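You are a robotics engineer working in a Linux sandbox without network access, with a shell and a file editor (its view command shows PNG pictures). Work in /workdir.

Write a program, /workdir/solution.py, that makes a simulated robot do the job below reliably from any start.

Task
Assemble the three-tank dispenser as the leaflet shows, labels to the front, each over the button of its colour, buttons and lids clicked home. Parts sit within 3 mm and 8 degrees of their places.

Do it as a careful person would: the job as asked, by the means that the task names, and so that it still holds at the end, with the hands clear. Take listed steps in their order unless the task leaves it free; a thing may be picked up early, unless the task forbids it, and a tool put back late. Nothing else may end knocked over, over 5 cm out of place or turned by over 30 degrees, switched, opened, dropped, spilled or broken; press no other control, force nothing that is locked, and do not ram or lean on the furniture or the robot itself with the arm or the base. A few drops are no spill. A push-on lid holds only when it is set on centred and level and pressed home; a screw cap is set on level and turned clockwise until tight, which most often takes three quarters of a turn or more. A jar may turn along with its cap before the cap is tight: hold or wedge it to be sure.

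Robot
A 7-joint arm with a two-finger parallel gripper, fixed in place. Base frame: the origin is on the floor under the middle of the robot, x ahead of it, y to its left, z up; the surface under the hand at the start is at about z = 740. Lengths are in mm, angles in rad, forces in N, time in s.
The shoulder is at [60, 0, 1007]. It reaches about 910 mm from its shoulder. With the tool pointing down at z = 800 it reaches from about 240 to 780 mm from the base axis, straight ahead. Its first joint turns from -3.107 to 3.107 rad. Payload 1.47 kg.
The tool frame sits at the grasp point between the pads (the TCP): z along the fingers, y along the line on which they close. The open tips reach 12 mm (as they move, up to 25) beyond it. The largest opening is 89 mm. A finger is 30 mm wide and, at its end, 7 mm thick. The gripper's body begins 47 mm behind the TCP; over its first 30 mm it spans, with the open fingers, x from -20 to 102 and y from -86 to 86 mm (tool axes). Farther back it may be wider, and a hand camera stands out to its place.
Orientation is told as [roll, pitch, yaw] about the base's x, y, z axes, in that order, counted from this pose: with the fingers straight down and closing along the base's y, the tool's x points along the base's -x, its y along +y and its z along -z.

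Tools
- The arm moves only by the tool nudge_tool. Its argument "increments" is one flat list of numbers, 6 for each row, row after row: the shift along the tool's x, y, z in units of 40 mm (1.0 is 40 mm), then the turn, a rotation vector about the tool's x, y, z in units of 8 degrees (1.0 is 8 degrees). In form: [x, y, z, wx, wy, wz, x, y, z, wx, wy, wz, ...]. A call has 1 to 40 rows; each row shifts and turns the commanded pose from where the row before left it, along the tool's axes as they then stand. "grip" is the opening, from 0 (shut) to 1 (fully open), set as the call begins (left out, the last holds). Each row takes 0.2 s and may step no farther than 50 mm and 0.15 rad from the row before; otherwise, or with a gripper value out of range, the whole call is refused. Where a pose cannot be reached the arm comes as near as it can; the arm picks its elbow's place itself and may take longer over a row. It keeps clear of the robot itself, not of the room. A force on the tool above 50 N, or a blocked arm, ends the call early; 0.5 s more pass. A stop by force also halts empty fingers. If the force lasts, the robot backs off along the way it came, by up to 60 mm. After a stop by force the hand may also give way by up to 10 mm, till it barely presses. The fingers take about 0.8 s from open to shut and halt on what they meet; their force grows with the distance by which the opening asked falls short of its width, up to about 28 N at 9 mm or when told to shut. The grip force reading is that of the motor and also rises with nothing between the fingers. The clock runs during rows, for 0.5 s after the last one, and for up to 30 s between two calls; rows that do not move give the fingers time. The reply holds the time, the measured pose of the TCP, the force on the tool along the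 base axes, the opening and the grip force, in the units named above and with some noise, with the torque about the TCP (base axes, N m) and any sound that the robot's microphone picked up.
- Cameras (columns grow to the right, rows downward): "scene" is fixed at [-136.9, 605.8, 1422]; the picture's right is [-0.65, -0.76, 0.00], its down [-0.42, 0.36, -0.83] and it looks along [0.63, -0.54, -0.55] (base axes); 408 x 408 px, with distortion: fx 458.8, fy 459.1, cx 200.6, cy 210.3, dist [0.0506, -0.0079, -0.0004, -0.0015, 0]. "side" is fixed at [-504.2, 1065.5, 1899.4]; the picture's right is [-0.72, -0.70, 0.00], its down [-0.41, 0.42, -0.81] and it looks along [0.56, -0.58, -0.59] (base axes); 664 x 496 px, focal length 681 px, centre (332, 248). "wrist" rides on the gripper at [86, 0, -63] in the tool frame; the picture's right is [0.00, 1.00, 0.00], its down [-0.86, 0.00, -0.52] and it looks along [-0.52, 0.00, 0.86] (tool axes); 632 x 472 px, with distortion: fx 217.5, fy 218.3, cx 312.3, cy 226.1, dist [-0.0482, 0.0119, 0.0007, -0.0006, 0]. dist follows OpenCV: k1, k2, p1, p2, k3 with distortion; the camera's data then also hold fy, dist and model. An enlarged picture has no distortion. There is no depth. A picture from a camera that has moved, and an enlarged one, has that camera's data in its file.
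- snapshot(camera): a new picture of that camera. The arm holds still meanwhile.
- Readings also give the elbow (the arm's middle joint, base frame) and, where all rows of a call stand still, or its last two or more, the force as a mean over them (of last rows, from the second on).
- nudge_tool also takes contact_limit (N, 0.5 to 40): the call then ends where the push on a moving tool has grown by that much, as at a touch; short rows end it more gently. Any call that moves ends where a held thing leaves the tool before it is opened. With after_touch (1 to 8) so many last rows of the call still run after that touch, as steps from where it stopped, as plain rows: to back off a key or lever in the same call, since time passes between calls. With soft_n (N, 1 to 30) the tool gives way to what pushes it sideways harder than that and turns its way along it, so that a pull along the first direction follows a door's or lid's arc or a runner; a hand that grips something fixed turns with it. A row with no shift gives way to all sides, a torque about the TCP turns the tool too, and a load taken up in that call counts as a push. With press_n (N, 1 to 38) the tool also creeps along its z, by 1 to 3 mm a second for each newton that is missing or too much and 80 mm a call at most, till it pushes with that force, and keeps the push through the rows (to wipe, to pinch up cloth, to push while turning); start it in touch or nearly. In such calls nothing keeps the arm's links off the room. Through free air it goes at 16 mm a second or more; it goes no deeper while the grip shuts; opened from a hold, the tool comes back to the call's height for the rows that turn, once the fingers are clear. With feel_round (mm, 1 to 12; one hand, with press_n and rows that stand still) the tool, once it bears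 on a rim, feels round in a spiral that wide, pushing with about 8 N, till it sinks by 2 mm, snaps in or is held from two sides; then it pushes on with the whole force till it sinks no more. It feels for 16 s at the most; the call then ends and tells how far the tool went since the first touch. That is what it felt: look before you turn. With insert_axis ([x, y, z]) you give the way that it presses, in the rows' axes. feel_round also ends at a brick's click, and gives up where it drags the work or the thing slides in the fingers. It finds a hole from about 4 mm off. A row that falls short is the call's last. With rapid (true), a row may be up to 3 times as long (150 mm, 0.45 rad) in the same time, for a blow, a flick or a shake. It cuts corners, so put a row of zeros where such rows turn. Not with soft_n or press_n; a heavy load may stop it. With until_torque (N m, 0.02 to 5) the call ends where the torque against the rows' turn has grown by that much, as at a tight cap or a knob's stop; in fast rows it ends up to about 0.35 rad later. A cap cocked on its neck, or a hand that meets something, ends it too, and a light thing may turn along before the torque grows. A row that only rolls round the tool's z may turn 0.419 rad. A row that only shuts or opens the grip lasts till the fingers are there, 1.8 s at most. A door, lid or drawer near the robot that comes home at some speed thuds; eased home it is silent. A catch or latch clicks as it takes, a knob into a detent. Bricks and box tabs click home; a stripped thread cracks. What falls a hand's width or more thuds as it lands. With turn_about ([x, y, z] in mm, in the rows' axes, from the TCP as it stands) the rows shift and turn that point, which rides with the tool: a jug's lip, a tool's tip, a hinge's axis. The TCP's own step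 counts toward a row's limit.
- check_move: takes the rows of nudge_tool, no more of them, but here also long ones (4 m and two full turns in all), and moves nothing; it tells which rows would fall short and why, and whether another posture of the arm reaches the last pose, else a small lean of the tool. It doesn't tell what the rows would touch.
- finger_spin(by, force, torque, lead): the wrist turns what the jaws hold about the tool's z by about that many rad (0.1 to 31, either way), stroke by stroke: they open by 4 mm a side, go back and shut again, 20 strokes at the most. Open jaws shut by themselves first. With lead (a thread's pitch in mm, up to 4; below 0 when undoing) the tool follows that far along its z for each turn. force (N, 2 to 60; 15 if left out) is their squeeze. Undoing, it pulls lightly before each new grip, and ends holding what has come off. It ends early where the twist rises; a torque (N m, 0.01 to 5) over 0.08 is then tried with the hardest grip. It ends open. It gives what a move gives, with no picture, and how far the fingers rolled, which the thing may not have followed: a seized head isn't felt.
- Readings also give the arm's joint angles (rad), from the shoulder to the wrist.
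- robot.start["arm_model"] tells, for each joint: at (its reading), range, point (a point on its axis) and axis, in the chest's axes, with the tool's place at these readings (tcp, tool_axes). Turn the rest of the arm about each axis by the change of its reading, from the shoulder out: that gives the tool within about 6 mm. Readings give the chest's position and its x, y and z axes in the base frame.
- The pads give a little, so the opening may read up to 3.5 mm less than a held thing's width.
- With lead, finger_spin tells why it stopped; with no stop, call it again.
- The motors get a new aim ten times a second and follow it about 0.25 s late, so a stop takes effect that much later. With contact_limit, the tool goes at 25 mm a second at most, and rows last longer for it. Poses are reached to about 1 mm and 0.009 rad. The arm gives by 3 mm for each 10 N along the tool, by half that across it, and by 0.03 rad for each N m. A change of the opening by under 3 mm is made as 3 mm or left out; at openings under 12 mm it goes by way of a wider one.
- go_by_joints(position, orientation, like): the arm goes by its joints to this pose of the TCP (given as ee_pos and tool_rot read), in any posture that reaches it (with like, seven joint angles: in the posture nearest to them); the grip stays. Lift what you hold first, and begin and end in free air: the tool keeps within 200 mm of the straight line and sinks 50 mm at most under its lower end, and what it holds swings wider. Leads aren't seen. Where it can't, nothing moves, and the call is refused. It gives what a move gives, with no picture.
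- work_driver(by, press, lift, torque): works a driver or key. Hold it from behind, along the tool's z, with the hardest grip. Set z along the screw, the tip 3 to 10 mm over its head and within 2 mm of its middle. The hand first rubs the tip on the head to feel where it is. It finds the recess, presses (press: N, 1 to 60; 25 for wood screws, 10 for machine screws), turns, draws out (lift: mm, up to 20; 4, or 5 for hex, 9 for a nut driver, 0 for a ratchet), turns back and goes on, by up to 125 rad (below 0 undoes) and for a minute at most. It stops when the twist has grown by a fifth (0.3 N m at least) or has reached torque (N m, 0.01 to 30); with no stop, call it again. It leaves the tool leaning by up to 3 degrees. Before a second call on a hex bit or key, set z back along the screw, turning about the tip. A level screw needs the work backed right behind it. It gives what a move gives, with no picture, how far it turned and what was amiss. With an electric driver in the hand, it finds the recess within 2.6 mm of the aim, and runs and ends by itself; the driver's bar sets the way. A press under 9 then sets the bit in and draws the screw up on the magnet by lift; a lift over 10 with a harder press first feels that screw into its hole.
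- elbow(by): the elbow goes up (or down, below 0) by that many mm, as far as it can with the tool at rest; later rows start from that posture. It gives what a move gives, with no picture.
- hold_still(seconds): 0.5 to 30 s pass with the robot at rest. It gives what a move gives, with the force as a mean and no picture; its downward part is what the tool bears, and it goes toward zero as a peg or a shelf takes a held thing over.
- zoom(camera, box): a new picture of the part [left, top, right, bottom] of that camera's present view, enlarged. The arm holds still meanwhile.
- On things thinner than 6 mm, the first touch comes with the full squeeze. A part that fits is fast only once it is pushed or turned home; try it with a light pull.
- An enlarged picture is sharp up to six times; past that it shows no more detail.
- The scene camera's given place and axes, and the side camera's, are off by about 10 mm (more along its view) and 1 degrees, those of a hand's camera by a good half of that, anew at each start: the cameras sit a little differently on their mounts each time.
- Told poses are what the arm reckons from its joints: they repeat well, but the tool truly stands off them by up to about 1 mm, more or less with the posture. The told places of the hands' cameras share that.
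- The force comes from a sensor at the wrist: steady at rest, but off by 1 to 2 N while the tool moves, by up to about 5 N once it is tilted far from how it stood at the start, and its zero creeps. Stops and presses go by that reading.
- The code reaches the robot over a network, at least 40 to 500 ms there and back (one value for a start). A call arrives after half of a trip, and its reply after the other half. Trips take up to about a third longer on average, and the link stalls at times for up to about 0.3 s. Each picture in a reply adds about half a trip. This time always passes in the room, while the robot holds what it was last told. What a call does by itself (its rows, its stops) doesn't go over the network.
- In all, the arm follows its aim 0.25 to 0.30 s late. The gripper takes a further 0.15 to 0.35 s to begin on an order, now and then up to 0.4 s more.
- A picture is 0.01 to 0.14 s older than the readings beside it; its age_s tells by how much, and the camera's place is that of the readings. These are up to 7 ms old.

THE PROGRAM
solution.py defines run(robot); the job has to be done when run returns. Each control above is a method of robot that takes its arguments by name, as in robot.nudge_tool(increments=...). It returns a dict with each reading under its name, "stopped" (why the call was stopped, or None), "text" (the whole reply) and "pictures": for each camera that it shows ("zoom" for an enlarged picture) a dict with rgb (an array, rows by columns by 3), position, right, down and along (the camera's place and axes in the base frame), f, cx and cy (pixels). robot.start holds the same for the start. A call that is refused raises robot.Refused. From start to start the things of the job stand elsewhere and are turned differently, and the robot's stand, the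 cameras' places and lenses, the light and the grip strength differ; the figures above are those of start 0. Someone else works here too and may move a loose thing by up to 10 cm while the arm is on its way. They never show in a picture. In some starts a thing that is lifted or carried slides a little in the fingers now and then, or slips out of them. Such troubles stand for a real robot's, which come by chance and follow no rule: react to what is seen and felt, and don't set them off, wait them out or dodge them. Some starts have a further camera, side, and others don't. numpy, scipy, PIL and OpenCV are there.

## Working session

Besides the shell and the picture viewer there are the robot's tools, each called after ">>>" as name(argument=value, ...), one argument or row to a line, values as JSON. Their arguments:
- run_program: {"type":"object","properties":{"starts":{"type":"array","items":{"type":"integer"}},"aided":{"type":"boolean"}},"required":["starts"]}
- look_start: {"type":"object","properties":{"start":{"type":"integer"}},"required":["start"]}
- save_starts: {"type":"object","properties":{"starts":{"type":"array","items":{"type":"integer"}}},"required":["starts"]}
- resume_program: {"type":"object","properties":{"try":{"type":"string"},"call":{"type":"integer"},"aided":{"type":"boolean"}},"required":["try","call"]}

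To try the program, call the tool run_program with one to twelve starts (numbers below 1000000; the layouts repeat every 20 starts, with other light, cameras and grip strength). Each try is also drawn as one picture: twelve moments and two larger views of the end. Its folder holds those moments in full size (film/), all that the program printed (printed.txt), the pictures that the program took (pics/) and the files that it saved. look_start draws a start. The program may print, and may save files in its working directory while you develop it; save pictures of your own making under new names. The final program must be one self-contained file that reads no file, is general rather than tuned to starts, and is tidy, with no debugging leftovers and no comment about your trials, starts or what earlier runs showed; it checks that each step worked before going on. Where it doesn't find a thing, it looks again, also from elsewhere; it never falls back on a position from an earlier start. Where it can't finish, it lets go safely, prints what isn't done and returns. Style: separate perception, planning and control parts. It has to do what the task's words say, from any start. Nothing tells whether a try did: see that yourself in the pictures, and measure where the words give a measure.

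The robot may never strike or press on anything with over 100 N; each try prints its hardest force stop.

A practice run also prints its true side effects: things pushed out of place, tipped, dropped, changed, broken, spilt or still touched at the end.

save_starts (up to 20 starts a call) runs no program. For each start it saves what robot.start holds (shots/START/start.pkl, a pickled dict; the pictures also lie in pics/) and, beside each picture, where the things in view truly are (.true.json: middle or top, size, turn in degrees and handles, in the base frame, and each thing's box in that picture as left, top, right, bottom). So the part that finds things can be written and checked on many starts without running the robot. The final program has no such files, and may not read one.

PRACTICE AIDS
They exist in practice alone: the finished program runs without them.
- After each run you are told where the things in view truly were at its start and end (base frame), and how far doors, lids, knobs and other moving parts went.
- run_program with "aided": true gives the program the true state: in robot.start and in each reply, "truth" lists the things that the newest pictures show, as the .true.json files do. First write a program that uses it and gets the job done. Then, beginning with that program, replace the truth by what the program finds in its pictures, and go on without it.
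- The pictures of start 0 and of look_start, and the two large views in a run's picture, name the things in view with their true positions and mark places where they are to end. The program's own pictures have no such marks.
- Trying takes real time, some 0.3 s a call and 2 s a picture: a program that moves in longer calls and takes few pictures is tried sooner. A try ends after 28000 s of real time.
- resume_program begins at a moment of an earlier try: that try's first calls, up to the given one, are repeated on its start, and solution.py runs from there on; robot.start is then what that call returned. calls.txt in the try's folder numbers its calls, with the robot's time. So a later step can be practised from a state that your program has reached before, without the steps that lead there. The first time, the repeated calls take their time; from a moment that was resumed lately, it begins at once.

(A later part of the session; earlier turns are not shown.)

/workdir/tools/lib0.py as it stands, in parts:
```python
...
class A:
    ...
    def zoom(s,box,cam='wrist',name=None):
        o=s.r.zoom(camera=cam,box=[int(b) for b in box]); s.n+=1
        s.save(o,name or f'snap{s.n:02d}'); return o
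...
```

```bash
cd /workdir; cmp solution.py /tmp/final_v2.py && echo same; for s in 52 53 54 55 56 57; do echo "-- $s"; awk '{c=substr($4,1,1); if(c=="s") printf "\n%s(%ds) s", $1,$2; else printf "%s", c}' runs/045_start$s/calls.txt | cut -c1-150 | tail -n +2; echo; done
```

```text
same
-- 52
62(114s) snznnznzcnznnnncnnnn
82(152s) snznnznzcnznnnnnnnnnnnnncnzcnegcnnnn
118(211s) snznnznzcnznnnnnnnnnnnncnnzcngcnnnn
153(278s) snznnznzcnznnnnnnnnnnnncnzcnnn
183(319s) snznnnnznzcnznnnnnnnnnnnncnzncnn
215(358s) snznnznzcnznnnnnnnnnnnnncnzcnnn
246(401s) snznnznzcnnznnnnnnnnnnncnzcnnn
276(443s) snznnnnnznzcnznnnnnnnnnnncnzcnnn
308(485s) snznnznzcnznnnnnncnzcnnn
332(516s) snznnznzcnznnnnnnnnnncnzcnnn
360(553s) snznnznzcnnznnnnnnnnncnzcnzcnzncnzzcnzzcnzzcnzzcnzzcnzzcnzzcnzzcnzcnnzcnzcnzcnegcnzzcnzzcnzzcnzzcnzzcnzzcnzzcnzzcnzcnnzcnzcnzcnzzcnzzcnegcnz
545(868s) snznnznznncnznnnnncnegcnzzcnzzcnzzcnzzcnegcnzzcnzzcnzzcnzzcnzcnzcnnzcnzcngcnzzcnzzcngcnzzcnzzcnzzcnzzcnzzcnzzcnzcnnzcnzcnzcnzzcnzzcnegcnzzcn
727(1227s) snznnznnzcnznnnnnnnnnnnnnnnnnnnnnnnnnznnnnnnnnnnnnnnnnnnnnnnnnnznnnnnnnnnnnnnnnnnnnnnnnznnnnnnnnnnnnnnnnnnnnnnnncnznnnncnegcnzzcnzzcnzzcnzz
909(1514s) snznnznzcnnznnnnnnnnnncnzcnzzcnzzcnzzcnzzcnegcnzzcnzzcnzzcnzzcnzcnzcnnzcnzcngcnzncnzzcnzzcnzzcnzzcnzzcnzzcnzzcnzzcnzcnzcnnzcnzcngcnzncnzzcn
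1104(1886s) snznnznzcnznnnnnnnnnnnnncnzcnegcnnn
1139(1934s) snznnznzcnznnnnnnnncnzncnegcnnn
1170(1986s) snznnznzcnnznnnnnnnnnnnncnzcnnn
1201(2032s) snznnznzcnnznnnnnnnnnnnnnncnzcnzcnnzcnzcnnzncnegcnzcnzn

-- 53
54(78s) snznnznzcnnznnnncngcnnn
77(119s) snznnznzcnznnnnncnnn
97(152s) snznnznzcnznnnnnnnncnzcnegcnnnn
128(202s) snznnznzcnznnnnnnnnnnnnnncnzcnnn
160(244s) snznnznzcnznnnnnnnnnnnnnnnncnzcnnn
194(287s) snznnnznzcnznnnnnnnnnnncnzncnn
224(320s) snznnznzcnznnnnnnnnnncnzcnnn
252(356s) snznnznzcnnznnnnnnnnnncnzcnnn
281(396s) snznnznzcnznnnnnnnnnncnzcnnn
309(437s) snznnznzcnznnnnnncnzcnnn
333(473s) snznnznzcnnznnnnnncnzcnnn
358(511s) snznnznzcnznnnnnnnncnzcnegcnnn
388(557s) snznnznzcnznnnnnnnnnncnzcnegcnnn
420(598s) snznnznzcnznnnnnnnnnnnncnzcnegcnnn
454(646s) snznnznzcnnznnnnznnnnnnnnnncnzncnn
488(691s) snznnznzcnnznnnnnnnnnnnnncnzcnegcnnn
524(745s) snznnznzcnznnnnnnnnnnnncnzcnnn
554(784s) snznnnznzcnznnnnnnnnnnnncnzcnzcnzcnzcnzcnegcnzcnzcnzn

-- 54
58(103s) snznnznzcnnznnnncnegcnnn
82(148s) snznnznzcnznnnnnnnnncnzcnegcnnn
113(205s) snznnznzcnznnnnncnn
132(237s) snznnznzcnznnnnnnnnnncnzcnecnegcnnn
167(294s) snznnznzcnznnnnnnnnnnncnzcnegcnnn
200(349s) snznnznzcnznnnnnnnnnnnnncnzncnn
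231(399s) snznnznzcnnznnnnnnnnnncnzcnnnn
261(453s) snznnznzcnznnnnnnnnnncnzcnnn
289(497s) snznnznzcnznnnnnnnnnncnzcnnnn
318(551s) snznnznzcnznnnnnnnnncnzcnnnn
346(598s) snznnnnznncnzzcnzzcnzzcnzzcnzzcngcnzzcnzzcnzzncnn
395(681s) snznnznzcnznnnnnncnzcnnn
419(725s) snznnznzcnznnnnnncnzcnnnn
444(771s) snznnznzcnznnnnznnnnnnnnnnncnnzcngcnnn
482(836s) snznnznzcnnznnnnnnnncnzcnecnecnegcnnn
519(896s) snznnznzcnnznnnnznnnnnnnnnnnnncnnzncngcnn
560(970s) snznnznzcnznnnnnnnnnnncnnzcnegcnnn
594(1036s) snznnznzcnznnnnnnnnnnncnzcnegcnnn
627(1091s) snznnznzcnznnnnnnnnnnncnnzcngcnzcnnzcnzcnzcnegcnzcnzccnegcnzn

-- 55
58(102s) snznnznzcnznnnnnnnnnnnnnnnnnnnnnnnznnnnnnnnnnncnzcnnn
111(177s) snznnznzcnznnnnnnnnnnncnzcnnn
140(217s) snznncnzzcnzzcnzzcnzzcnzzcnegcnzzcnzzcnzzcnn
184(286s) snznnznzcnznnnnnnnnnnnnnncnzcnnn
216(329s) snznnznzcnznnnnnnnnnnncnzncnn
245(367s) snznnnznzcnznnnnnnnnnnncnzcnnn
275(412s) snznnznzcnnznnnnnnnnnnnnncnzcnnn
307(461s) snznnznzcnnznnnnnnnnnnnnnncnzcnnn
340(516s) snznnznzcnznnnnnnncnzcnnnn
366(563s) snznnznzcnznnnnnnnncnzcnegcnnn
396(612s) snznnznzcnznnnnnnnncnzcnnn
422(650s) snznnznzcnznnnnnnnnnnncnzcnnnn
452(694s) snznnznzcnnznnnnnnnnnnncnzcnegcnnn
486(746s) snznnznzcnnznnnnnnnnnnnncnzncnn
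517(796s) snznnznzcnznnnnnnnnnnnnnncnzcnnn
549(840s) snznnznzcnznnnnnnnnnnnnncnzcnnn
580(884s) snznnznzcnznnnnnnnnnnnncnzcnzcnzcnzcnzcnzcnzcnzn

-- 56
66(119s) snznnnznzcnznnnncngcnn
88(159s) snznnznzcnznnnncnnn
107(190s) snznnnznzcnnznnnnnnnnnnncnzcnnn
138(236s) snznnznzcnznnnnnnnnnnnnncnzcnnn
169(278s) snznnznzcnznnnnnnnnnnnnncnzcnnn
200(317s) snznnznzcnznnnnnnnnnnnnncnzncnn
231(355s) snznnznzcnznnnnnnnnnncnzcnegcnnn
263(400s) snznnznzcnnznnnnnnnncnzcnegcnnn
294(452s) snznnznzcnznnnnnnnncnnzcnnn
321(501s) snznnnznzcnnznnnnnnnnnncnzcnnn
351(549s) snznnnnznzcnznnnnnnnnnncnzcngcnnn
384(602s) snznnznzcnznnnnnnncnzcnnn
409(636s) snznnznzcnznnnnnnnnnnnncnzcnegcnnn
443(682s) snznnznzcnznnnnnnnnnncnzcnnn
471(721s) snznnnznzcnnznnnnnnnnncnzncngcnn
503(775s) snznnznzcnnznnnnnnnnnnnnncnzcnnn
535(823s) snznnnznzcnnznnnnnnnnnnnncnzcnnn
567(867s) snznnznzcnznnnnnnnnnnnnnnncnzcnzcnzcnzcnzcnzcnzcnzn

-- 57
59(91s) snznnznzcnznnnnnnnncnzcnegcnnnn
90(147s) snznnznzcnznnnnnnnnnnnnnnnnncnzcnegcnnn
129(207s) snznnznzcnznnnnnnnnnnncnzcnnn
158(247s) snznnznzcnznnnnnnnnnnnnnnncnzncnnn
192(296s) snznnznzcnnznnnnnnnncnzcnnnn
220(348s) snznnnznzcnnznnnnnnnnnnncnzcnnn
251(394s) snznnznzcnznnnnnnnnnncnzcnnnn
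280(442s) snznnnznzcnznnnnnnncnzcnnn
306(479s) snznnznzcnznnnnnnnnncnzcnnnn
334(537s) snznnznzcnznnnncnnn
353(570s) snznnnznzcnznnnnnnncnzcnnnn
380(615s) snznnznzcnznnnnnnnnncnzcnecnegcnnn
414(664s) snznnznzcnznnnnnnnnnncnzcngcnnn
445(712s) snznnznzcnznnnncnzcnnn
467(742s) snznnznzcnnznnnnnnnnncnzncnegcnn
499(797s) snznncnzzcnzzcnzzcnzzcnzzcngcnzzcnzzcnzzncnn
543(857s) snznnznzcnnznnnnnnnnnnnncnzcngcnnnn
578(918s) snznnznzcnznnnnnnnnnnnnnncnzcnnn
610(964s) snznnznzcnznnnnnnnnnnnncnzcnzcnzcnzcnzcnzcnzcnzn
```

View /workdir/runs/045_start52/film.png

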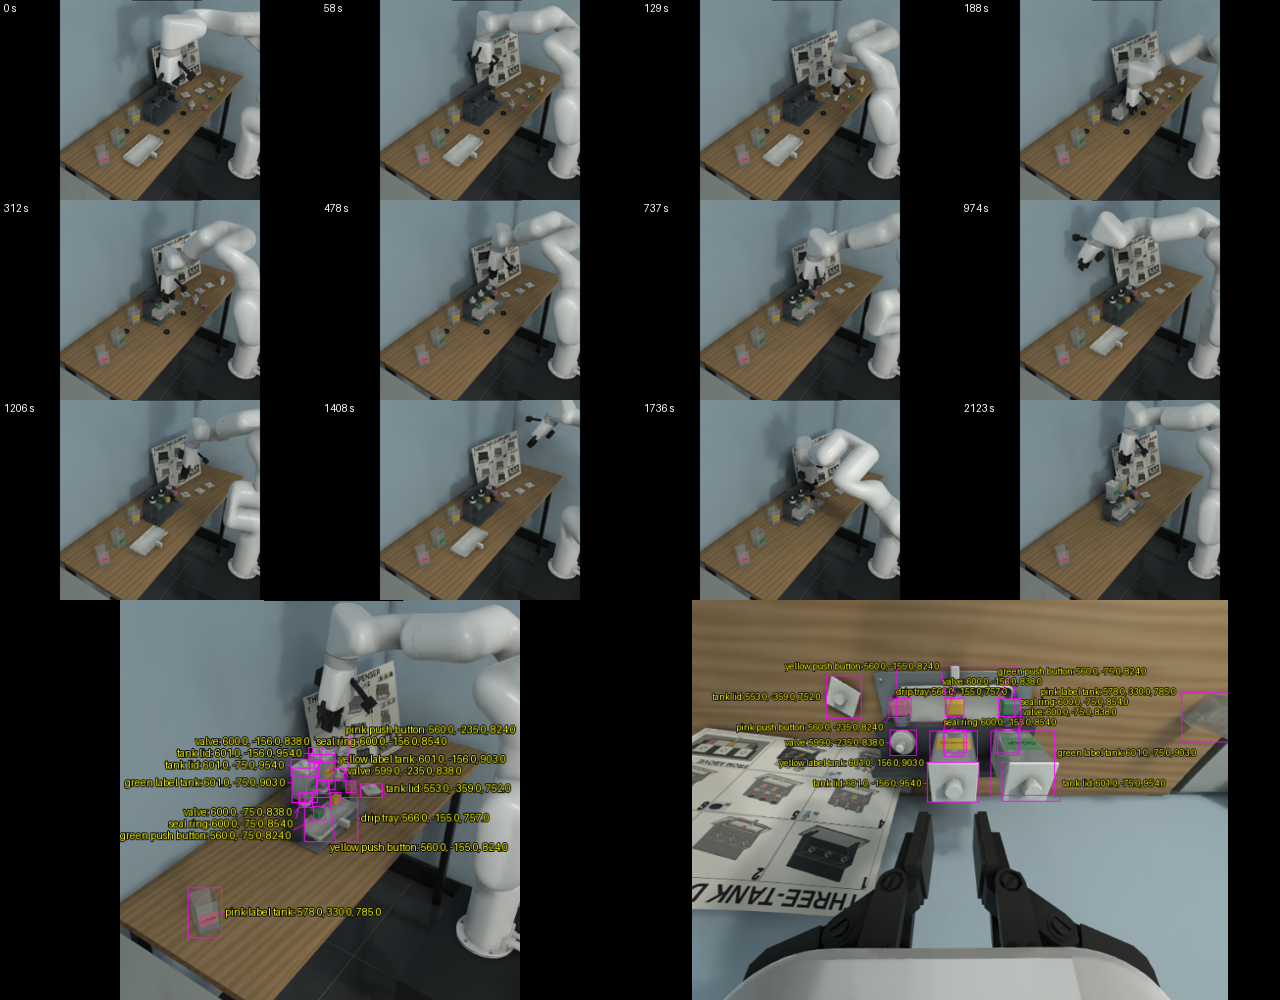

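```bash
cd /workdir; sed -n 358,392p runs/045_start52/calls.txt | tr '\n' ';'; echo; cat > /tmp/mom2.py <<'EOF'
import sys,glob,cv2,numpy as np,os
r,a,b=sys.argv[2],int(sys.argv[3]),int(sys.argv[4])
calls=[l.split() for l in open(r+'/calls.txt')]
pc=[int(l[0]) for l in calls if l[3] in('zoom','snapshot')]
fs=[f for f in sorted(glob.glob(r+'/pics/*.png'),key=lambda f:int(os.path.basename(f).split('_')[0])) if not os.path.basename(f).startswith('000')]
print(len(fs),len(pc)); ims=[]
for c,f in zip(pc,fs):
    if a<=c<=b:
        im=np.clip((cv2.resize(cv2.imread(f),(420,314))/255.)**0.6*255,0,255).astype('uint8')
        cv2.putText(im,f"call {c}",(4,16),0,0.5,(0,255,255),1); ims.append(im)
while len(ims)%3: ims.append(ims[0]*0)
cv2.imwrite(sys.argv[1],np.vstack([np.hstack(ims[i:i+3]) for i in range(0,len(ims),3)]))
EOF
python3 /tmp/mom2.py view/m52.png runs/045_start52 360 392
```

```text
358 552.0 s nudge_tool;359 553.1 s nudge_tool;360 553.2 s snapshot;361 556.7 s nudge_tool;362 556.9 s zoom;363 558.0 s nudge_tool;364 560.5 s nudge_tool;365 560.6 s zoom;366 562.9 s nudge_tool;367 563.0 s zoom;368 564.0 s check_move;369 572.7 s nudge_tool;370 575.0 s nudge_tool;371 575.1 s zoom;372 576.3 s nudge_tool;373 577.5 s nudge_tool;374 578.5 s nudge_tool;375 580.0 s nudge_tool;376 582.1 s nudge_tool;377 583.0 s nudge_tool;378 583.9 s nudge_tool;379 585.0 s nudge_tool;380 586.3 s nudge_tool;381 586.5 s check_move;382 588.0 s nudge_tool;383 588.2 s zoom;384 588.5 s check_move;385 590.5 s nudge_tool;386 590.6 s zoom;387 591.0 s check_move;388 593.5 s nudge_tool;389 593.7 s zoom;390 595.0 s nudge_tool;391 595.2 s check_move;392 602.1 s nudge_tool;
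344 344
```

View /workdir/view/m52.png

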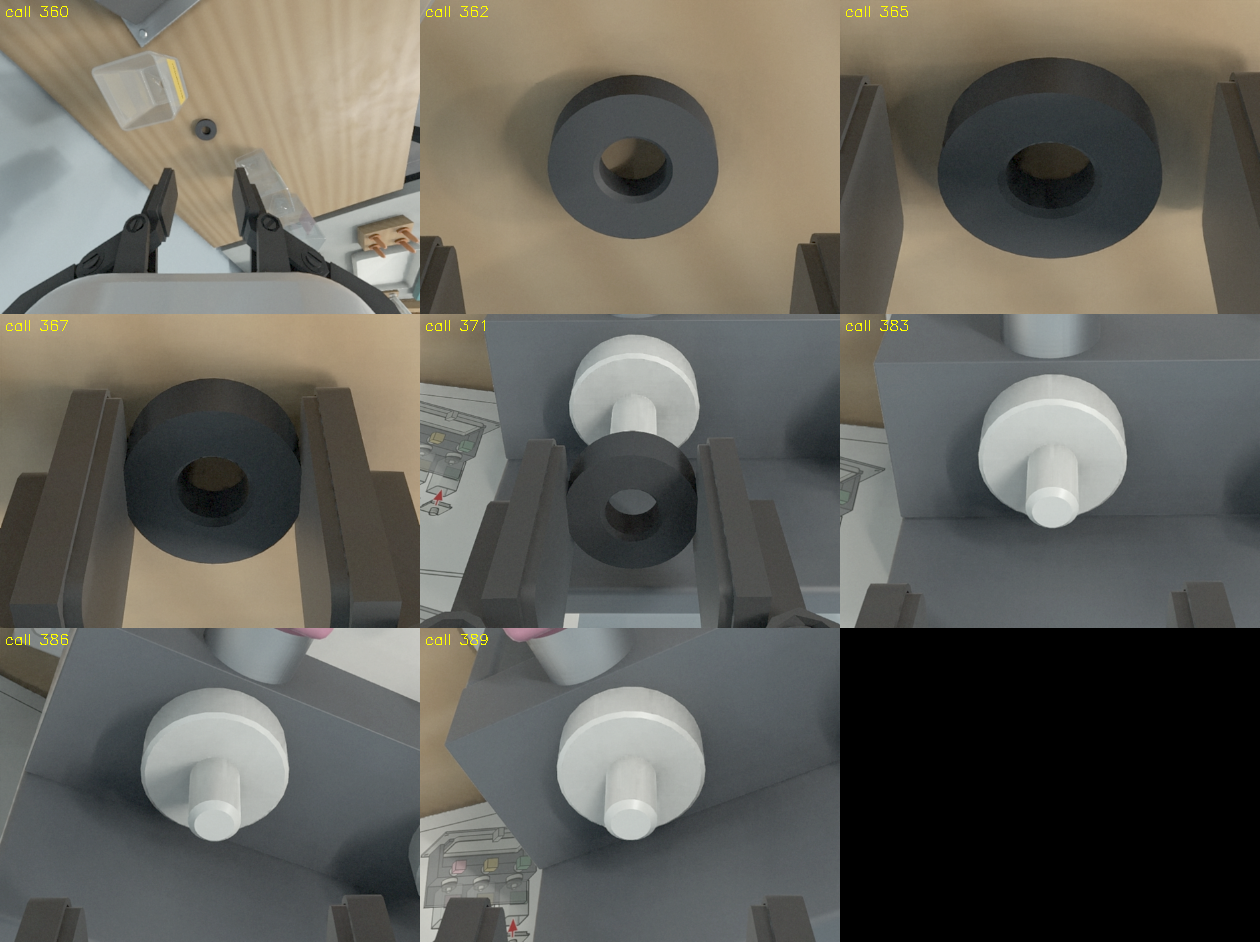

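```bash
cd /workdir; cat > solution.py <<'EOF'
def run(robot):
    o = robot.start
    print({k: o[k] for k in o if k not in ("pictures", "truth", "arm_model", "text", "chest axes", "chest position", "elbow", "joint angles")})
    z = robot.zoom(camera="wrist", box=[232, 195, 398, 320])
    print([(t["name"], t["centre"], t["yaw"], t["tilt"]) for t in z["truth"] if t["name"] in ("seal ring", "valve")])
EOF
```

```text
(no output)
```

>>> resume_program(
  try="045_start52",
  call=375,
  aided=true,
)

```text
start 52: the program ran to its end; ended at 580 s after 1 calls; force stops 0; side effects: triple seal1 is still touched; picture: runs/046_start52/film.png
truly, at the start (base frame, mm): drip tray middle [463.0, 167.0, 752.0], turned -92.0 degrees; valve middle [699.0, -180.0, 770.0], turned 148.0 degrees; seal ring middle [471.0, -193.0, 744.0], turned 100.0 degrees; green label tank middle [597.0, 206.0, 785.0], turned -93.0 degrees; valve middle [455.0, -257.0, 770.0], turned -26.0 degrees; seal ring middle [633.0, 110.0, 744.0], turned 23.0 degrees; yellow label tank middle [646.0, 29.0, 785.0], turned -108.0 degrees; valve middle [429.0, -623.0, 770.0], turned -117.0 degrees; seal ring middle [461.0, -6.0, 744.0], turned 45.0 degrees; pink label tank middle [578.0, 330.0, 785.0], turned -118.0 degrees; green push button middle [413.0, -419.0, 753.0], turned -86.0 degrees; tank lid middle [553.0, -359.0, 752.0], turned -124.0 degrees; yellow push button middle [400.0, -529.0, 753.0], turned -100.0 degrees; tank lid middle [504.0, -454.0, 752.0], turned -100.0 degrees; pink push button middle [396.0, -306.0, 753.0], turned -110.0 degrees; tank lid middle [486.0, -549.0, 752.0], turned -116.0 degrees
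truly, at the end (base frame, mm): drip tray middle [566.0, -155.0, 757.0], turned -90.0 degrees; valve middle [600.0, -235.0, 838.0], turned 133.0 degrees; seal ring middle [599.0, -156.0, 854.0], turned 84.0 degrees; green label tank middle [597.0, 206.0, 785.0], turned -93.0 degrees; valve middle [599.0, -75.0, 838.0], turned 146.0 degrees; seal ring middle [597.0, -235.0, 879.0], turned -37.0 degrees; yellow label tank middle [646.0, 29.0, 785.0], turned -108.0 degrees; valve middle [599.0, -156.0, 838.0], turned -79.0 degrees; seal ring middle [599.0, -75.0, 854.0], turned 15.0 degrees; pink label tank middle [578.0, 330.0, 785.0], turned -118.0 degrees; green push button middle [560.0, -75.0, 824.0], turned -90.0 degrees; tank lid middle [553.0, -359.0, 752.0], turned -124.0 degrees; yellow push button middle [560.0, -155.0, 824.0], turned -90.0 degrees; tank lid middle [504.0, -454.0, 752.0], turned -100.0 degrees; pink push button middle [560.0, -235.0, 824.0], turned -90.0 degrees; tank lid middle [486.0, -549.0, 752.0], turned -116.0 degrees
{'stopped': None, 't': 580.0, 'ee_pos': [595.9, -235.3, 900.0], 'tool_rot': [-0.009, 0.01, -0.004], 'force': [0.0, 0.2, 0.3], 'mean force': [-0.01, 0.13, 0.3], 'moment': [-0.02, 0.0, 0.02], 'finger_gap': 29.6, 'grip_force': 11.9, "joints allow a turn about the tool's z of": [0.873, -5.934]}
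[('valve', [600.0, -235.0, 838.0], 133.0, 0), ('seal ring', [599.0, -156.0, 854.0], 84.0, 0), ('valve', [599.0, -75.0, 838.0], 146.0, 0), ('seal ring', [597.0, -235.0, 879.0], -37.0, 0), ('valve', [599.0, -156.0, 838.0], -79.0, 0), ('seal ring', [599.0, -75.0, 854.0], 15.0, 0)]
```

>>> resume_program(
  try="045_start52",
  call=376,
  aided=true,
)

```text
start 52: the program ran to its end; ended at 582 s after 1 calls; force stops 0; side effects: triple seal1 on the floor; picture: runs/047_start52/film.png
truly, at the start (base frame, mm): drip tray middle [463.0, 167.0, 752.0], turned -92.0 degrees; valve middle [699.0, -180.0, 770.0], turned 148.0 degrees; seal ring middle [471.0, -193.0, 744.0], turned 100.0 degrees; green label tank middle [597.0, 206.0, 785.0], turned -93.0 degrees; valve middle [455.0, -257.0, 770.0], turned -26.0 degrees; seal ring middle [633.0, 110.0, 744.0], turned 23.0 degrees; yellow label tank middle [646.0, 29.0, 785.0], turned -108.0 degrees; valve middle [429.0, -623.0, 770.0], turned -117.0 degrees; seal ring middle [461.0, -6.0, 744.0], turned 45.0 degrees; pink label tank middle [578.0, 330.0, 785.0], turned -118.0 degrees; green push button middle [413.0, -419.0, 753.0], turned -86.0 degrees; tank lid middle [553.0, -359.0, 752.0], turned -124.0 degrees; yellow push button middle [400.0, -529.0, 753.0], turned -100.0 degrees; tank lid middle [504.0, -454.0, 752.0], turned -100.0 degrees; pink push button middle [396.0, -306.0, 753.0], turned -110.0 degrees; tank lid middle [486.0, -549.0, 752.0], turned -116.0 degrees
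truly, at the end (base frame, mm): drip tray middle [566.0, -155.0, 757.0], turned -90.0 degrees; valve middle [599.0, -235.0, 838.0], turned -72.0 degrees; seal ring middle [599.0, -156.0, 854.0], turned 84.0 degrees; green label tank middle [597.0, 206.0, 785.0], turned -93.0 degrees; valve middle [599.0, -75.0, 838.0], turned 146.0 degrees; yellow label tank middle [646.0, 29.0, 785.0], turned -108.0 degrees; valve middle [599.0, -156.0, 838.0], turned -79.0 degrees; seal ring middle [599.0, -75.0, 854.0], turned 15.0 degrees; pink label tank middle [578.0, 330.0, 785.0], turned -118.0 degrees; green push button middle [560.0, -75.0, 824.0], turned -90.0 degrees; tank lid middle [553.0, -359.0, 752.0], turned -124.0 degrees; yellow push button middle [560.0, -155.0, 824.0], turned -90.0 degrees; tank lid middle [504.0, -454.0, 752.0], turned -100.0 degrees; pink push button middle [560.0, -235.0, 824.0], turned -90.0 degrees; tank lid middle [486.0, -549.0, 752.0], turned -116.0 degrees; dispenser leaflet middle [692.0, -470.0, 888.0], turned -99.0 degrees
{'stopped': "stopped in row 7: the force on the tool changed by as much as was asked; the commanded pose now lies on the row's line, as far along as the tool got", 't': 582.1, 'ee_pos': [596.4, -235.6, 892.9], 'tool_rot': [-0.009, 0.01, -0.004], 'force': [0.3, 0.5, 0.2], 'moment': [-0.05, 0.03, 0.02], 'finger_gap': 24.8, 'grip_force': 0.2, "joints allow a turn about the tool's z of": [0.873, -5.934], 'heard': 'thud', 'stopped in row 7': "the force on the tool changed by as much as was asked; the commanded pose now lies on the row's line, as far along as the tool got"}
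[('valve', [599.0, -235.0, 838.0], -72.0, 0), ('seal ring', [599.0, -156.0, 854.0], 84.0, 0), ('valve', [599.0, -75.0, 838.0], 146.0, 0), ('seal ring', [9.0, -260.0, 404.0], 97.0, 79), ('valve', [599.0, -156.0, 838.0], -79.0, 0), ('seal ring', [599.0, -75.0, 854.0], 15.0, 0)]
```

```bash
cd /workdir; cp /tmp/final_v2.py solution.py
```

```text
(no output)
```

```bash
cd /workdir; cmp solution.py /tmp/final_v2.py && echo "final in place"; grep -n "def find_in_fingers" -A32 src/*.py | cut -d- -f3- ; python3 - <<'EOF'
import glob,os,json
r='runs/045_start52'
calls=[l.split() for l in open(r+'/calls.txt')]
pc=[int(l[0]) for l in calls if l[3] in('zoom','snapshot')]
fs=[f for f in sorted(glob.glob(r+'/pics/*.png'),key=lambda f:int(os.path.basename(f).split('_')[0])) if not os.path.basename(f).startswith('000')]
for c,f in zip(pc,fs):
    if c in (367,371): print(c,f,open(f[:-4]+'.json').read()[:600])
EOF
cat > solution.py <<'EOF'
def run(robot):
    o = robot.start
    z = robot.zoom(camera="wrist", box=[232, 195, 398, 320])
    h = robot.hold_still(seconds=0.5)
    print(h["ee_pos"], h["tool_rot"], h["finger_gap"])
    print([(t["name"], t["centre"], t["yaw"], t["tilt"]) for t in z["truth"] if t["name"] in ("seal ring", "valve")])
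EOF
```

```text
final in place
src/40_scene.py:333:def find_in_fingers(view, held, blockers):
    """The pose of a held part, which may have slid and, if it hangs to one side, tipped; or None."""
    shape, before, pads = SHAPES[held.kind], view.tool @ held.pose, view.tool @ shift(z=15)
    lever = np.linalg.norm((apply(before, middle_of(shape)) - pads[:3, 3])[:2])
    swing = 24 if lever > 18 else 6
    tips = deg(np.arange(-swing, swing + 1, 3))
    slid = search_shape([view], shape, shift(z=-9) @ before, (13, 13, 0), 1.0, tips, blockers,
                        shift(z=-9) @ pads @ turn(x=np.pi / 2))
    freedom = (1.5, 0.4, 1.5, 0.005, 0.04, 0.04 if held.kind == "lid" else 0.004)
    fit, other = (fit_shape([view], shape, guess, freedom, FINE, blockers, pads, noise=0.0)
                  for guess in (before, slid))
    LOG("  hold", round(fit.match, 2), fit.points, SHOW(inverse(before) @ fit.pose), "| slid", round(other.match, 2), other.points, SHOW(inverse(before) @ other.pose), "SLID" * bool(other.match > fit.match + 0.07))
    least, better = {"button": (0.82, 0.07), "tank": (0.48, 0.1)}.get(held.kind, (0.55, 0.07))
    fit = other if other.match > fit.match + better else fit
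    return fit.pose if fit.points >= 28 and fit.match > least else None


def hole_shown(views, tank, blockers):
    """How well the views that face a tank's base aslant show the hole in it; middling if none does."""
    shown = []
    for view in views:
        eye = apply(inverse(tank.pose), view.camera[:3, 3])
        points, normals, _ = outline(view, TANK_HOLE, tank.pose, blockers, 2.0)
        if 0.35 < -eye[2] / np.linalg.norm(eye) < 0.97 and len(points) > 8:
            shown.append(match_edges(view, points, normals, 0.8 * view.f / np.linalg.norm(eye))[1].mean())
    LOG("  hole", tank.tilt, np.round(shown, 2).tolist())
    return np.median(shown or [0.25])


def right_end_up(views, tank, blockers):
    """A tank's outline hardly tells its ends apart, but the hole in its base does."""
    ground = tank.ground @ turn(z=np.pi * (tank.tilt == 90))
    other = replace(lying("tank", ground, 180 - tank.tilt), match=tank.match)
367 runs/045_start52/pics/408_zoom.png {"position": [588.4, 35.7, 829.7], "right": [-0.8648, 0.5021, -0.0044], "down": [0.4288, 0.7431, 0.5138], "along": [0.2612, 0.4425, -0.8578], "f": 1113.4, "cx": 343.2, "cy": -8.5, "age_s": 0.025}
371 runs/045_start52/pics/412_zoom.png {"position": [511.6, -233.6, 973.2], "right": [0.0017, 1.0, -0.0088], "down": [0.8587, 0.003, 0.5124], "along": [0.5124, -0.0085, -0.8587], "f": 825.7, "cx": 336.2, "cy": 98.1, "age_s": 0.032}
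```

>>> resume_program(
  try="045_start52",
  call=370,
  aided=true,
)

```text
start 52: the program ran to its end; ended at 576 s after 2 calls; force stops 0; side effects: triple seal1 is still touched; picture: runs/048_start52/film.png
truly, at the start (base frame, mm): drip tray middle [463.0, 167.0, 752.0], turned -92.0 degrees; valve middle [699.0, -180.0, 770.0], turned 148.0 degrees; seal ring middle [471.0, -193.0, 744.0], turned 100.0 degrees; green label tank middle [597.0, 206.0, 785.0], turned -93.0 degrees; valve middle [455.0, -257.0, 770.0], turned -26.0 degrees; seal ring middle [633.0, 110.0, 744.0], turned 23.0 degrees; yellow label tank middle [646.0, 29.0, 785.0], turned -108.0 degrees; valve middle [429.0, -623.0, 770.0], turned -117.0 degrees; seal ring middle [461.0, -6.0, 744.0], turned 45.0 degrees; pink label tank middle [578.0, 330.0, 785.0], turned -118.0 degrees; green push button middle [413.0, -419.0, 753.0], turned -86.0 degrees; tank lid middle [553.0, -359.0, 752.0], turned -124.0 degrees; yellow push button middle [400.0, -529.0, 753.0], turned -100.0 degrees; tank lid middle [504.0, -454.0, 752.0], turned -100.0 degrees; pink push button middle [396.0, -306.0, 753.0], turned -110.0 degrees; tank lid middle [486.0, -549.0, 752.0], turned -116.0 degrees
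truly, at the end (base frame, mm): drip tray middle [566.0, -155.0, 757.0], turned -90.0 degrees; valve middle [600.0, -235.0, 838.0], turned 133.0 degrees; seal ring middle [599.0, -156.0, 854.0], turned 84.0 degrees; green label tank middle [597.0, 206.0, 785.0], turned -93.0 degrees; valve middle [599.0, -75.0, 838.0], turned 146.0 degrees; seal ring middle [598.0, -235.0, 888.0], turned -37.0 degrees; yellow label tank middle [646.0, 29.0, 785.0], turned -108.0 degrees; valve middle [599.0, -156.0, 838.0], turned -79.0 degrees; seal ring middle [599.0, -75.0, 854.0], turned 15.0 degrees; pink label tank middle [578.0, 330.0, 785.0], turned -118.0 degrees; green push button middle [560.0, -75.0, 824.0], turned -90.0 degrees; tank lid middle [553.0, -359.0, 752.0], turned -124.0 degrees; yellow push button middle [560.0, -155.0, 824.0], turned -90.0 degrees; tank lid middle [504.0, -454.0, 752.0], turned -100.0 degrees; pink push button middle [560.0, -235.0, 824.0], turned -90.0 degrees; tank lid middle [486.0, -549.0, 752.0], turned -116.0 degrees
[597.2, -234.9, 908.9] [-0.009, 0.005, -0.004] 28.1
[('valve', [600.0, -235.0, 838.0], 133.0, 0), ('seal ring', [599.0, -156.0, 854.0], 84.0, 0), ('valve', [599.0, -75.0, 838.0], 146.0, 0), ('seal ring', [598.0, -235.0, 887.0], -37.0, 0), ('valve', [599.0, -156.0, 838.0], -79.0, 0), ('seal ring', [599.0, -75.0, 854.0], 15.0, 0)]
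```

```bash
cd /workdir; cp /tmp/final_v2.py solution.py
```

```text
(no output)
```

```bash
cd /workdir; cmp solution.py /tmp/final_v2.py && echo "final in place"; cat tools/rings.py; cat tools/dev.py; sed -n '/^def fit_shape/,/^def /p' src/30_vision.py; sed -n '/^def outline/,/^def /p' src/30_vision.py
```

```text
final in place
import re,sys,glob
for f in sorted(glob.glob('runs/0*/log.txt')):
    if int(f[5:8])<int(sys.argv[1]): continue
    L=open(f).read().split('\n'); step=None
    for i,l in enumerate(L):
        if l.startswith('====='): step=l[6:]
        if l.startswith('  felt') and step.startswith('ring'):
            out=[]
            z0=None
            for m in L[i-1:i+25]:
                g=re.search(r'-> \S+ \[(\S+), (\S+), (\S+)\] .* F \[(\S+), (\S+), (\S+)\] .* gap (\S+)',m)
                if m.startswith('  felt'): s0=-float(m.strip()[6:-1].split()[2]); continue
                if g:
                    if z0 is None: z0=float(g[3]); s0=-float(l.strip()[6:-1].split()[2])
                    out.append('%.0f/%.0f/%.1f%s'%(s0+float(g[3])-z0,float(g[6]),float(g[7]),'!L' if 'left the' in m else '!F' if 'passed its' in m else '*' if 'heard' in m else ''))
                if m.startswith('  driven') or m.startswith('TROUBLE'): break
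            g0=re.search(r'gap (\S+)',L[i-2]); 
            print(f[5:-8],step[5:],g0 and g0[1],' '.join(out))
import glob,pickle,sys,os
_src=''.join(open(f).read() for f in sorted(glob.glob('/workdir/src/[0-9]*.py')))
exec(compile(_src,'/tmp/_all.py','exec')); open('/tmp/_all.py','w').write(_src)
from PIL import Image
def LOG(*a): pass
def SHOW(p): return untwist(p) * [1, 1, 1, 57.3, 57.3, 57.3]
np.set_printoptions(precision=2,suppress=True,linewidth=160)
def load(f,mount=None,gap=None):
    return View(list(pickle.load(open(f,'rb'))['pictures'].values())[0],mount,gap)
def bright(rgb):
    m=rgb.astype(float); return (255*(m/np.percentile(m,99.5)).clip(0,1)**0.8).astype('uint8')
def draw(view,items,blockers=(),im=None,col=(255,0,0)):
    im=bright(view.rgb) if im is None else im
    for shape,pose in items:
        p,n,o=outline(view,shape,pose,blockers,spacing=5)
        for u in view.pixels(p): cv2.circle(im,(int(round(u[0]*8)),int(round(u[1]*8))),7,col,-1,shift=3)
    return im
def montage(ims,out,cols,scale=1):
    ims=[cv2.resize(m,None,fx=scale,fy=scale,interpolation=cv2.INTER_AREA) if scale!=1 else m for m in ims]
    h=max(m.shape[0] for m in ims);w=max(m.shape[1] for m in ims)
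    W=np.zeros((h*((len(ims)+cols-1)//cols),w*cols,3),'uint8')
    for i,m in enumerate(ims): W[h*(i//cols):h*(i//cols)+m.shape[0],w*(i%cols):w*(i%cols)+m.shape[1]]=m if m.ndim==3 else m[...,None]
    Image.fromarray(W).save(out)
def fit_geometry(groups,par,free,widths,calibrate=False,dof=(5,5,1e-3,1e-5,1e-5,0.2)):
    """groups: list of [views,pose,blockers]; fits shape parameters, poses and (maybe) mount, with per-view slack."""
    par=dict(par); nv=sum(len(g[0]) for g in groups); nf=len(free); ng=len(groups)
    for width in widths:
        N=nf+6*ng+6+6*nv; H=np.zeros((N,N)); b=np.zeros(N); iv=0; tot=cnt=0
        for gi,g in enumerate(groups):
            build=g[2]; shape=build(par); ds={}
            for ki,k in enumerate(free):
                if k.split('_')[0]!=build.__name__: continue
                s2=build({**par,k:par[k]+0.01}); ds[ki]=[((b.points-a.points)/0.01,(b.radius-a.radius)/0.01) for a,b in zip(shape,s2)]
            for v in g[0]:
                P,n,o=outline(v,shape,g[1],[(h[2](par),h[1]) for h in groups if h is not g and h[2].__name__=='H' and g[2].__name__!='H'],spacing=4)
                if len(P)<8: iv+=1; continue
                wp=max(width*v.f/np.median(P[:,2]),0.8); off,st=match_edges(v,P,n,wp)
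                w=st*(1-(off/(2.5*wp+.5))**2).clip(0)**2; tot+=w.sum(); cnt+=len(w)
                S=pixel_slopes(v,P,n); J=np.zeros((len(P),N)); tc=inverse(v.camera)@g[1]; Po=apply(inverse(tc),P); So=S[:,:3]@tc[:3,:3]
                for pi,piece in enumerate(shape):
                    m=o==pi
                    if not m.any(): continue
                    q=Po[m]-piece.radius*So[m]/np.linalg.norm(So[m],axis=1)[:,None]
                    sup=So[m]@piece.points.T/np.linalg.norm(So[m],axis=1)[:,None]; idx=np.argsort(-sup,1)[:,:2]
                    A,B=piece.points[idx[:,0]],piece.points[idx[:,1]]; t=(((q-A)*(B-A)).sum(1)/(((B-A)**2).sum(1)+1e-9)).clip(0,1)[:,None]
                    for k in ds:
                        dV,dr=ds[k][pi]; J[m,k]=(So[m]*((1-t)*dV[idx[:,0]]+t*dV[idx[:,1]])).sum(1)+dr*np.linalg.norm(So[m],axis=1)
                J[:,nf+6*gi:][:,:6]=S@adjoint(tc); J[:,nf+6*ng:][:,:6]=-S; J[:,nf+6*ng+6+6*iv:][:,:6]=-S; iv+=1
                w=w/(1+wp)**2; H+=J.T*w@J; b+=J.T*w@off
        pr=1/np.r_[np.full(nf,2.),np.tile(dof,ng),MOUNT_FREEDOM if calibrate else np.full(6,1e-7),np.tile(POSE_NOISE,nv)]**2
        C=np.linalg.inv(H+np.diag(pr)); x=C@b
        for k,name in enumerate(free): par[name]+=x[k]
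        for gi,g in enumerate(groups): g[1]=g[1]@twist(x[nf+6*gi:][:6])
        if calibrate: m=groups[0][0][0].mount; m[:]=m@twist(x[nf+6*ng:][:6])
    print('match',round(tot/cnt,2),' '.join(f'{k}={par[k]:.2f}({np.sqrt(C[i,i]):.2f})' for i,k in enumerate(free)))
    print(' view slack rms',x[nf+6*ng+6:].reshape(-1,6).std(0)*[1,1,1,1e3,1e3,1e3])
    for g in groups: print(' pose',g[2].__name__,g[1][:3,3],np.degrees(untwist(g[1])[3:]))
    return par
def loadp(run,n,mount=None):
    d=pickle.load(open(f'{run}/p{n:04d}.pkl','rb')); p=dict(d['pictures']['p']); p['rgb']=cv2.imdecode(p['rgb'],1)
    rig=mount or Rig(); place=rig.place
    v=View(p,rig); v.gap=d['gap']; v.valid&=1-v.silhouette(hand_shape(d['gap']),v.tool,grow=3.0); v.truth=d['truth']; return v
import re
def zooms(run,a=0,b=10**9):
    z=[int(re.match(r'#(\d+)',l).group(1)) for l in open(run+'/log.txt') if re.match(r'#\d+ (zoom|snapshot)',l)]
    return [n for n in z if a<=n<=b]
def true_things(views):
    T={}
    for v in views:
        for t in v.truth or []: T[(t['name'],tuple(t['centre']))]=t
    out=[]
    for t in T.values():
        k=t['name'].split()[-1]
        if k not in SHAPES or (k=='tray' and 'drip' not in t['name']): continue
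        P=shift(*t['centre'][:2],t['foot_top_z'][0])@turn(z=deg(t['yaw']+90))
        if k=='tray': P=P@shift(15)
        if k=='button': P=P@shift(-6)
        th=Thing(k,P); th.name=t['name']; out.append(th)
    return out
def survey_run(r,n=16):
    m,H,L=cal(r)[:3]; V=[loadp(r,k,m) for k in zooms(r)[:n]]
    t=find_table([V],H[2,3]); S=Survey(V,t); return V,S,H
def cal(r):
    c=list(pickle.load(open(r+'/cal.pkl','rb'))); rig=Rig()
    if isinstance(c[0],tuple): rig.place,rig.mount=c[0]
    else: rig.mount=c[0]
    return [rig]+c[1:]
def state(r,n=None):
    fs=sorted(glob.glob(r+'/state*.pkl')); f=fs[0] if n is None else [f for f in fs if int(f[-8:-4])<=n][-1]
    d=pickle.load(open(f,'rb')); rig=Rig(); rig.place,rig.mount,rig._readings=d['rig']
    sc=Scene(Table(*d['table']),d['housing'],d['leaflet'],d['wood'],[Thing(*t) for t in d['loose']],{k:Thing(*t) for k,t in d['fitted'].items()})
    return d,rig,sc
def surveys(r):
    """picture numbers of each survey"""
    out=[];cur=[]
    for l in open(r+'/log.txt'):
        m=re.match(r'#(\d+) zoom (\[[^\]]*\])',l)
        if m and m.group(2) in ('[6, 57, 322, 293]','[310, 57, 626, 293]'): cur.append(int(m.group(1)))
        if l.startswith('SURVEY'): out.append(cur); cur=[]
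    return out
def fit_shape(views, shape, guess, freedom, widths, blockers=(), axes=None, noise=POSE_NOISE,
              finger_views=()):
    """Moves a shape from its guessed pose until its outlines lie on the pictures' edges.

    freedom: how far it may be off along and about each of the axes (its own by default).
    widths: how far (mm) edges are looked for, round by round.
    finger_views: views of the open fingers. With them, the shared mount is corrected too.
    """
    calibrate = bool(finger_views)
    axes = guess if axes is None else axes
    offset = inverse(axes) @ guess
    frame, rig = axes.copy(), views[0].rig
    prior = 1 / np.r_[freedom, MOUNT_FREEDOM if calibrate else np.full(6, 1e-7)].clip(1e-7) ** 2
    for width in widths:
        matrix = np.diag(prior)
        vector = -prior * np.r_[untwist(inverse(axes) @ frame), untwist(rig.mount) * calibrate]
        count = agree = 0
        for view in views:
            m, v, n, good = view_equations(view, shape, frame @ offset, blockers, width, noise)
            chain = np.hstack([adjoint(inverse(view.camera) @ frame), -np.eye(6)])
            matrix += chain.T @ m @ chain
            vector += chain.T @ v
            count, agree = count + n, agree + good
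        for view in finger_views:
            m, v, _, _ = view_equations(view, FINGER_TIPS, view.tool, (), 0.7 * width, POSE_NOISE)
            matrix[6:, 6:] += m
            vector[6:] -= v
        step = np.linalg.solve(matrix, vector)
        frame = frame @ twist(step[:6])
        if calibrate:
            rig.mount = rig.mount @ twist(step[6:])
    return Fit(frame @ offset, agree / max(count, 1), count)


@functools.lru_cache(maxsize=8)
def tone_slopes(view, blur):
def outline(view, shape, pose, blockers=(), spacing=6.0):
    """Visible points on the outlines of a shape's pieces, in the camera's axes, with normals."""
    to_camera = inverse(view.camera) @ pose
    points, normals, owners = [], [], []
    for index, piece in enumerate(shape):
        local = apply(to_camera, piece.points)
        if not piece.drawn or local[:, 2].min() < 15:
            continue
        flat = view.pixels(local)
        ring = cv2.convexHull(flat.astype(np.float32), returnPoints=False).ravel()
        ring = np.r_[ring, ring[0]]
        sides = np.diff(flat[ring], axis=0)
        ends = np.r_[0, np.cumsum(np.linalg.norm(sides, axis=1))]
        along = np.arange(spacing / 2, ends[-1], spacing)
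        side = np.searchsorted(ends, along) - 1
        first, second = local[ring[side]], local[ring[side + 1]]
        part = ((along - ends[side]) / (ends[side + 1] - ends[side]))[:, None]
        part = part * first[:, 2:] / (part * first[:, 2:] + (1 - part) * second[:, 2:])
        out = np.cross(second, first)
        out /= np.linalg.norm(out, axis=1, keepdims=True)
        points.append(first + part * (second - first) + piece.radius * out)
        normals.append(out[:, :2] / np.linalg.norm(out[:, :2], axis=1, keepdims=True))
        owners.append(np.full(len(side), index))
    if not points:
        return np.zeros((0, 3)), np.zeros((0, 2)), np.zeros(0, int)
    points, normals, owners = map(np.concatenate, (points, normals, owners))
    keep = view.sees(view.pixels(points))
    points, normals, owners = points[keep], normals[keep], owners[keep]
    placed = apply(view.camera, points)
    keep = ~hidden(view, placed, blockers)
    for index, piece in enumerate(shape):
        keep &= (owners == index) | ~hidden(view, placed, [([piece], pose)])
    return points[keep], normals[keep], owners[keep]


def edge_profiles(view, pixels, normals, reach):
```

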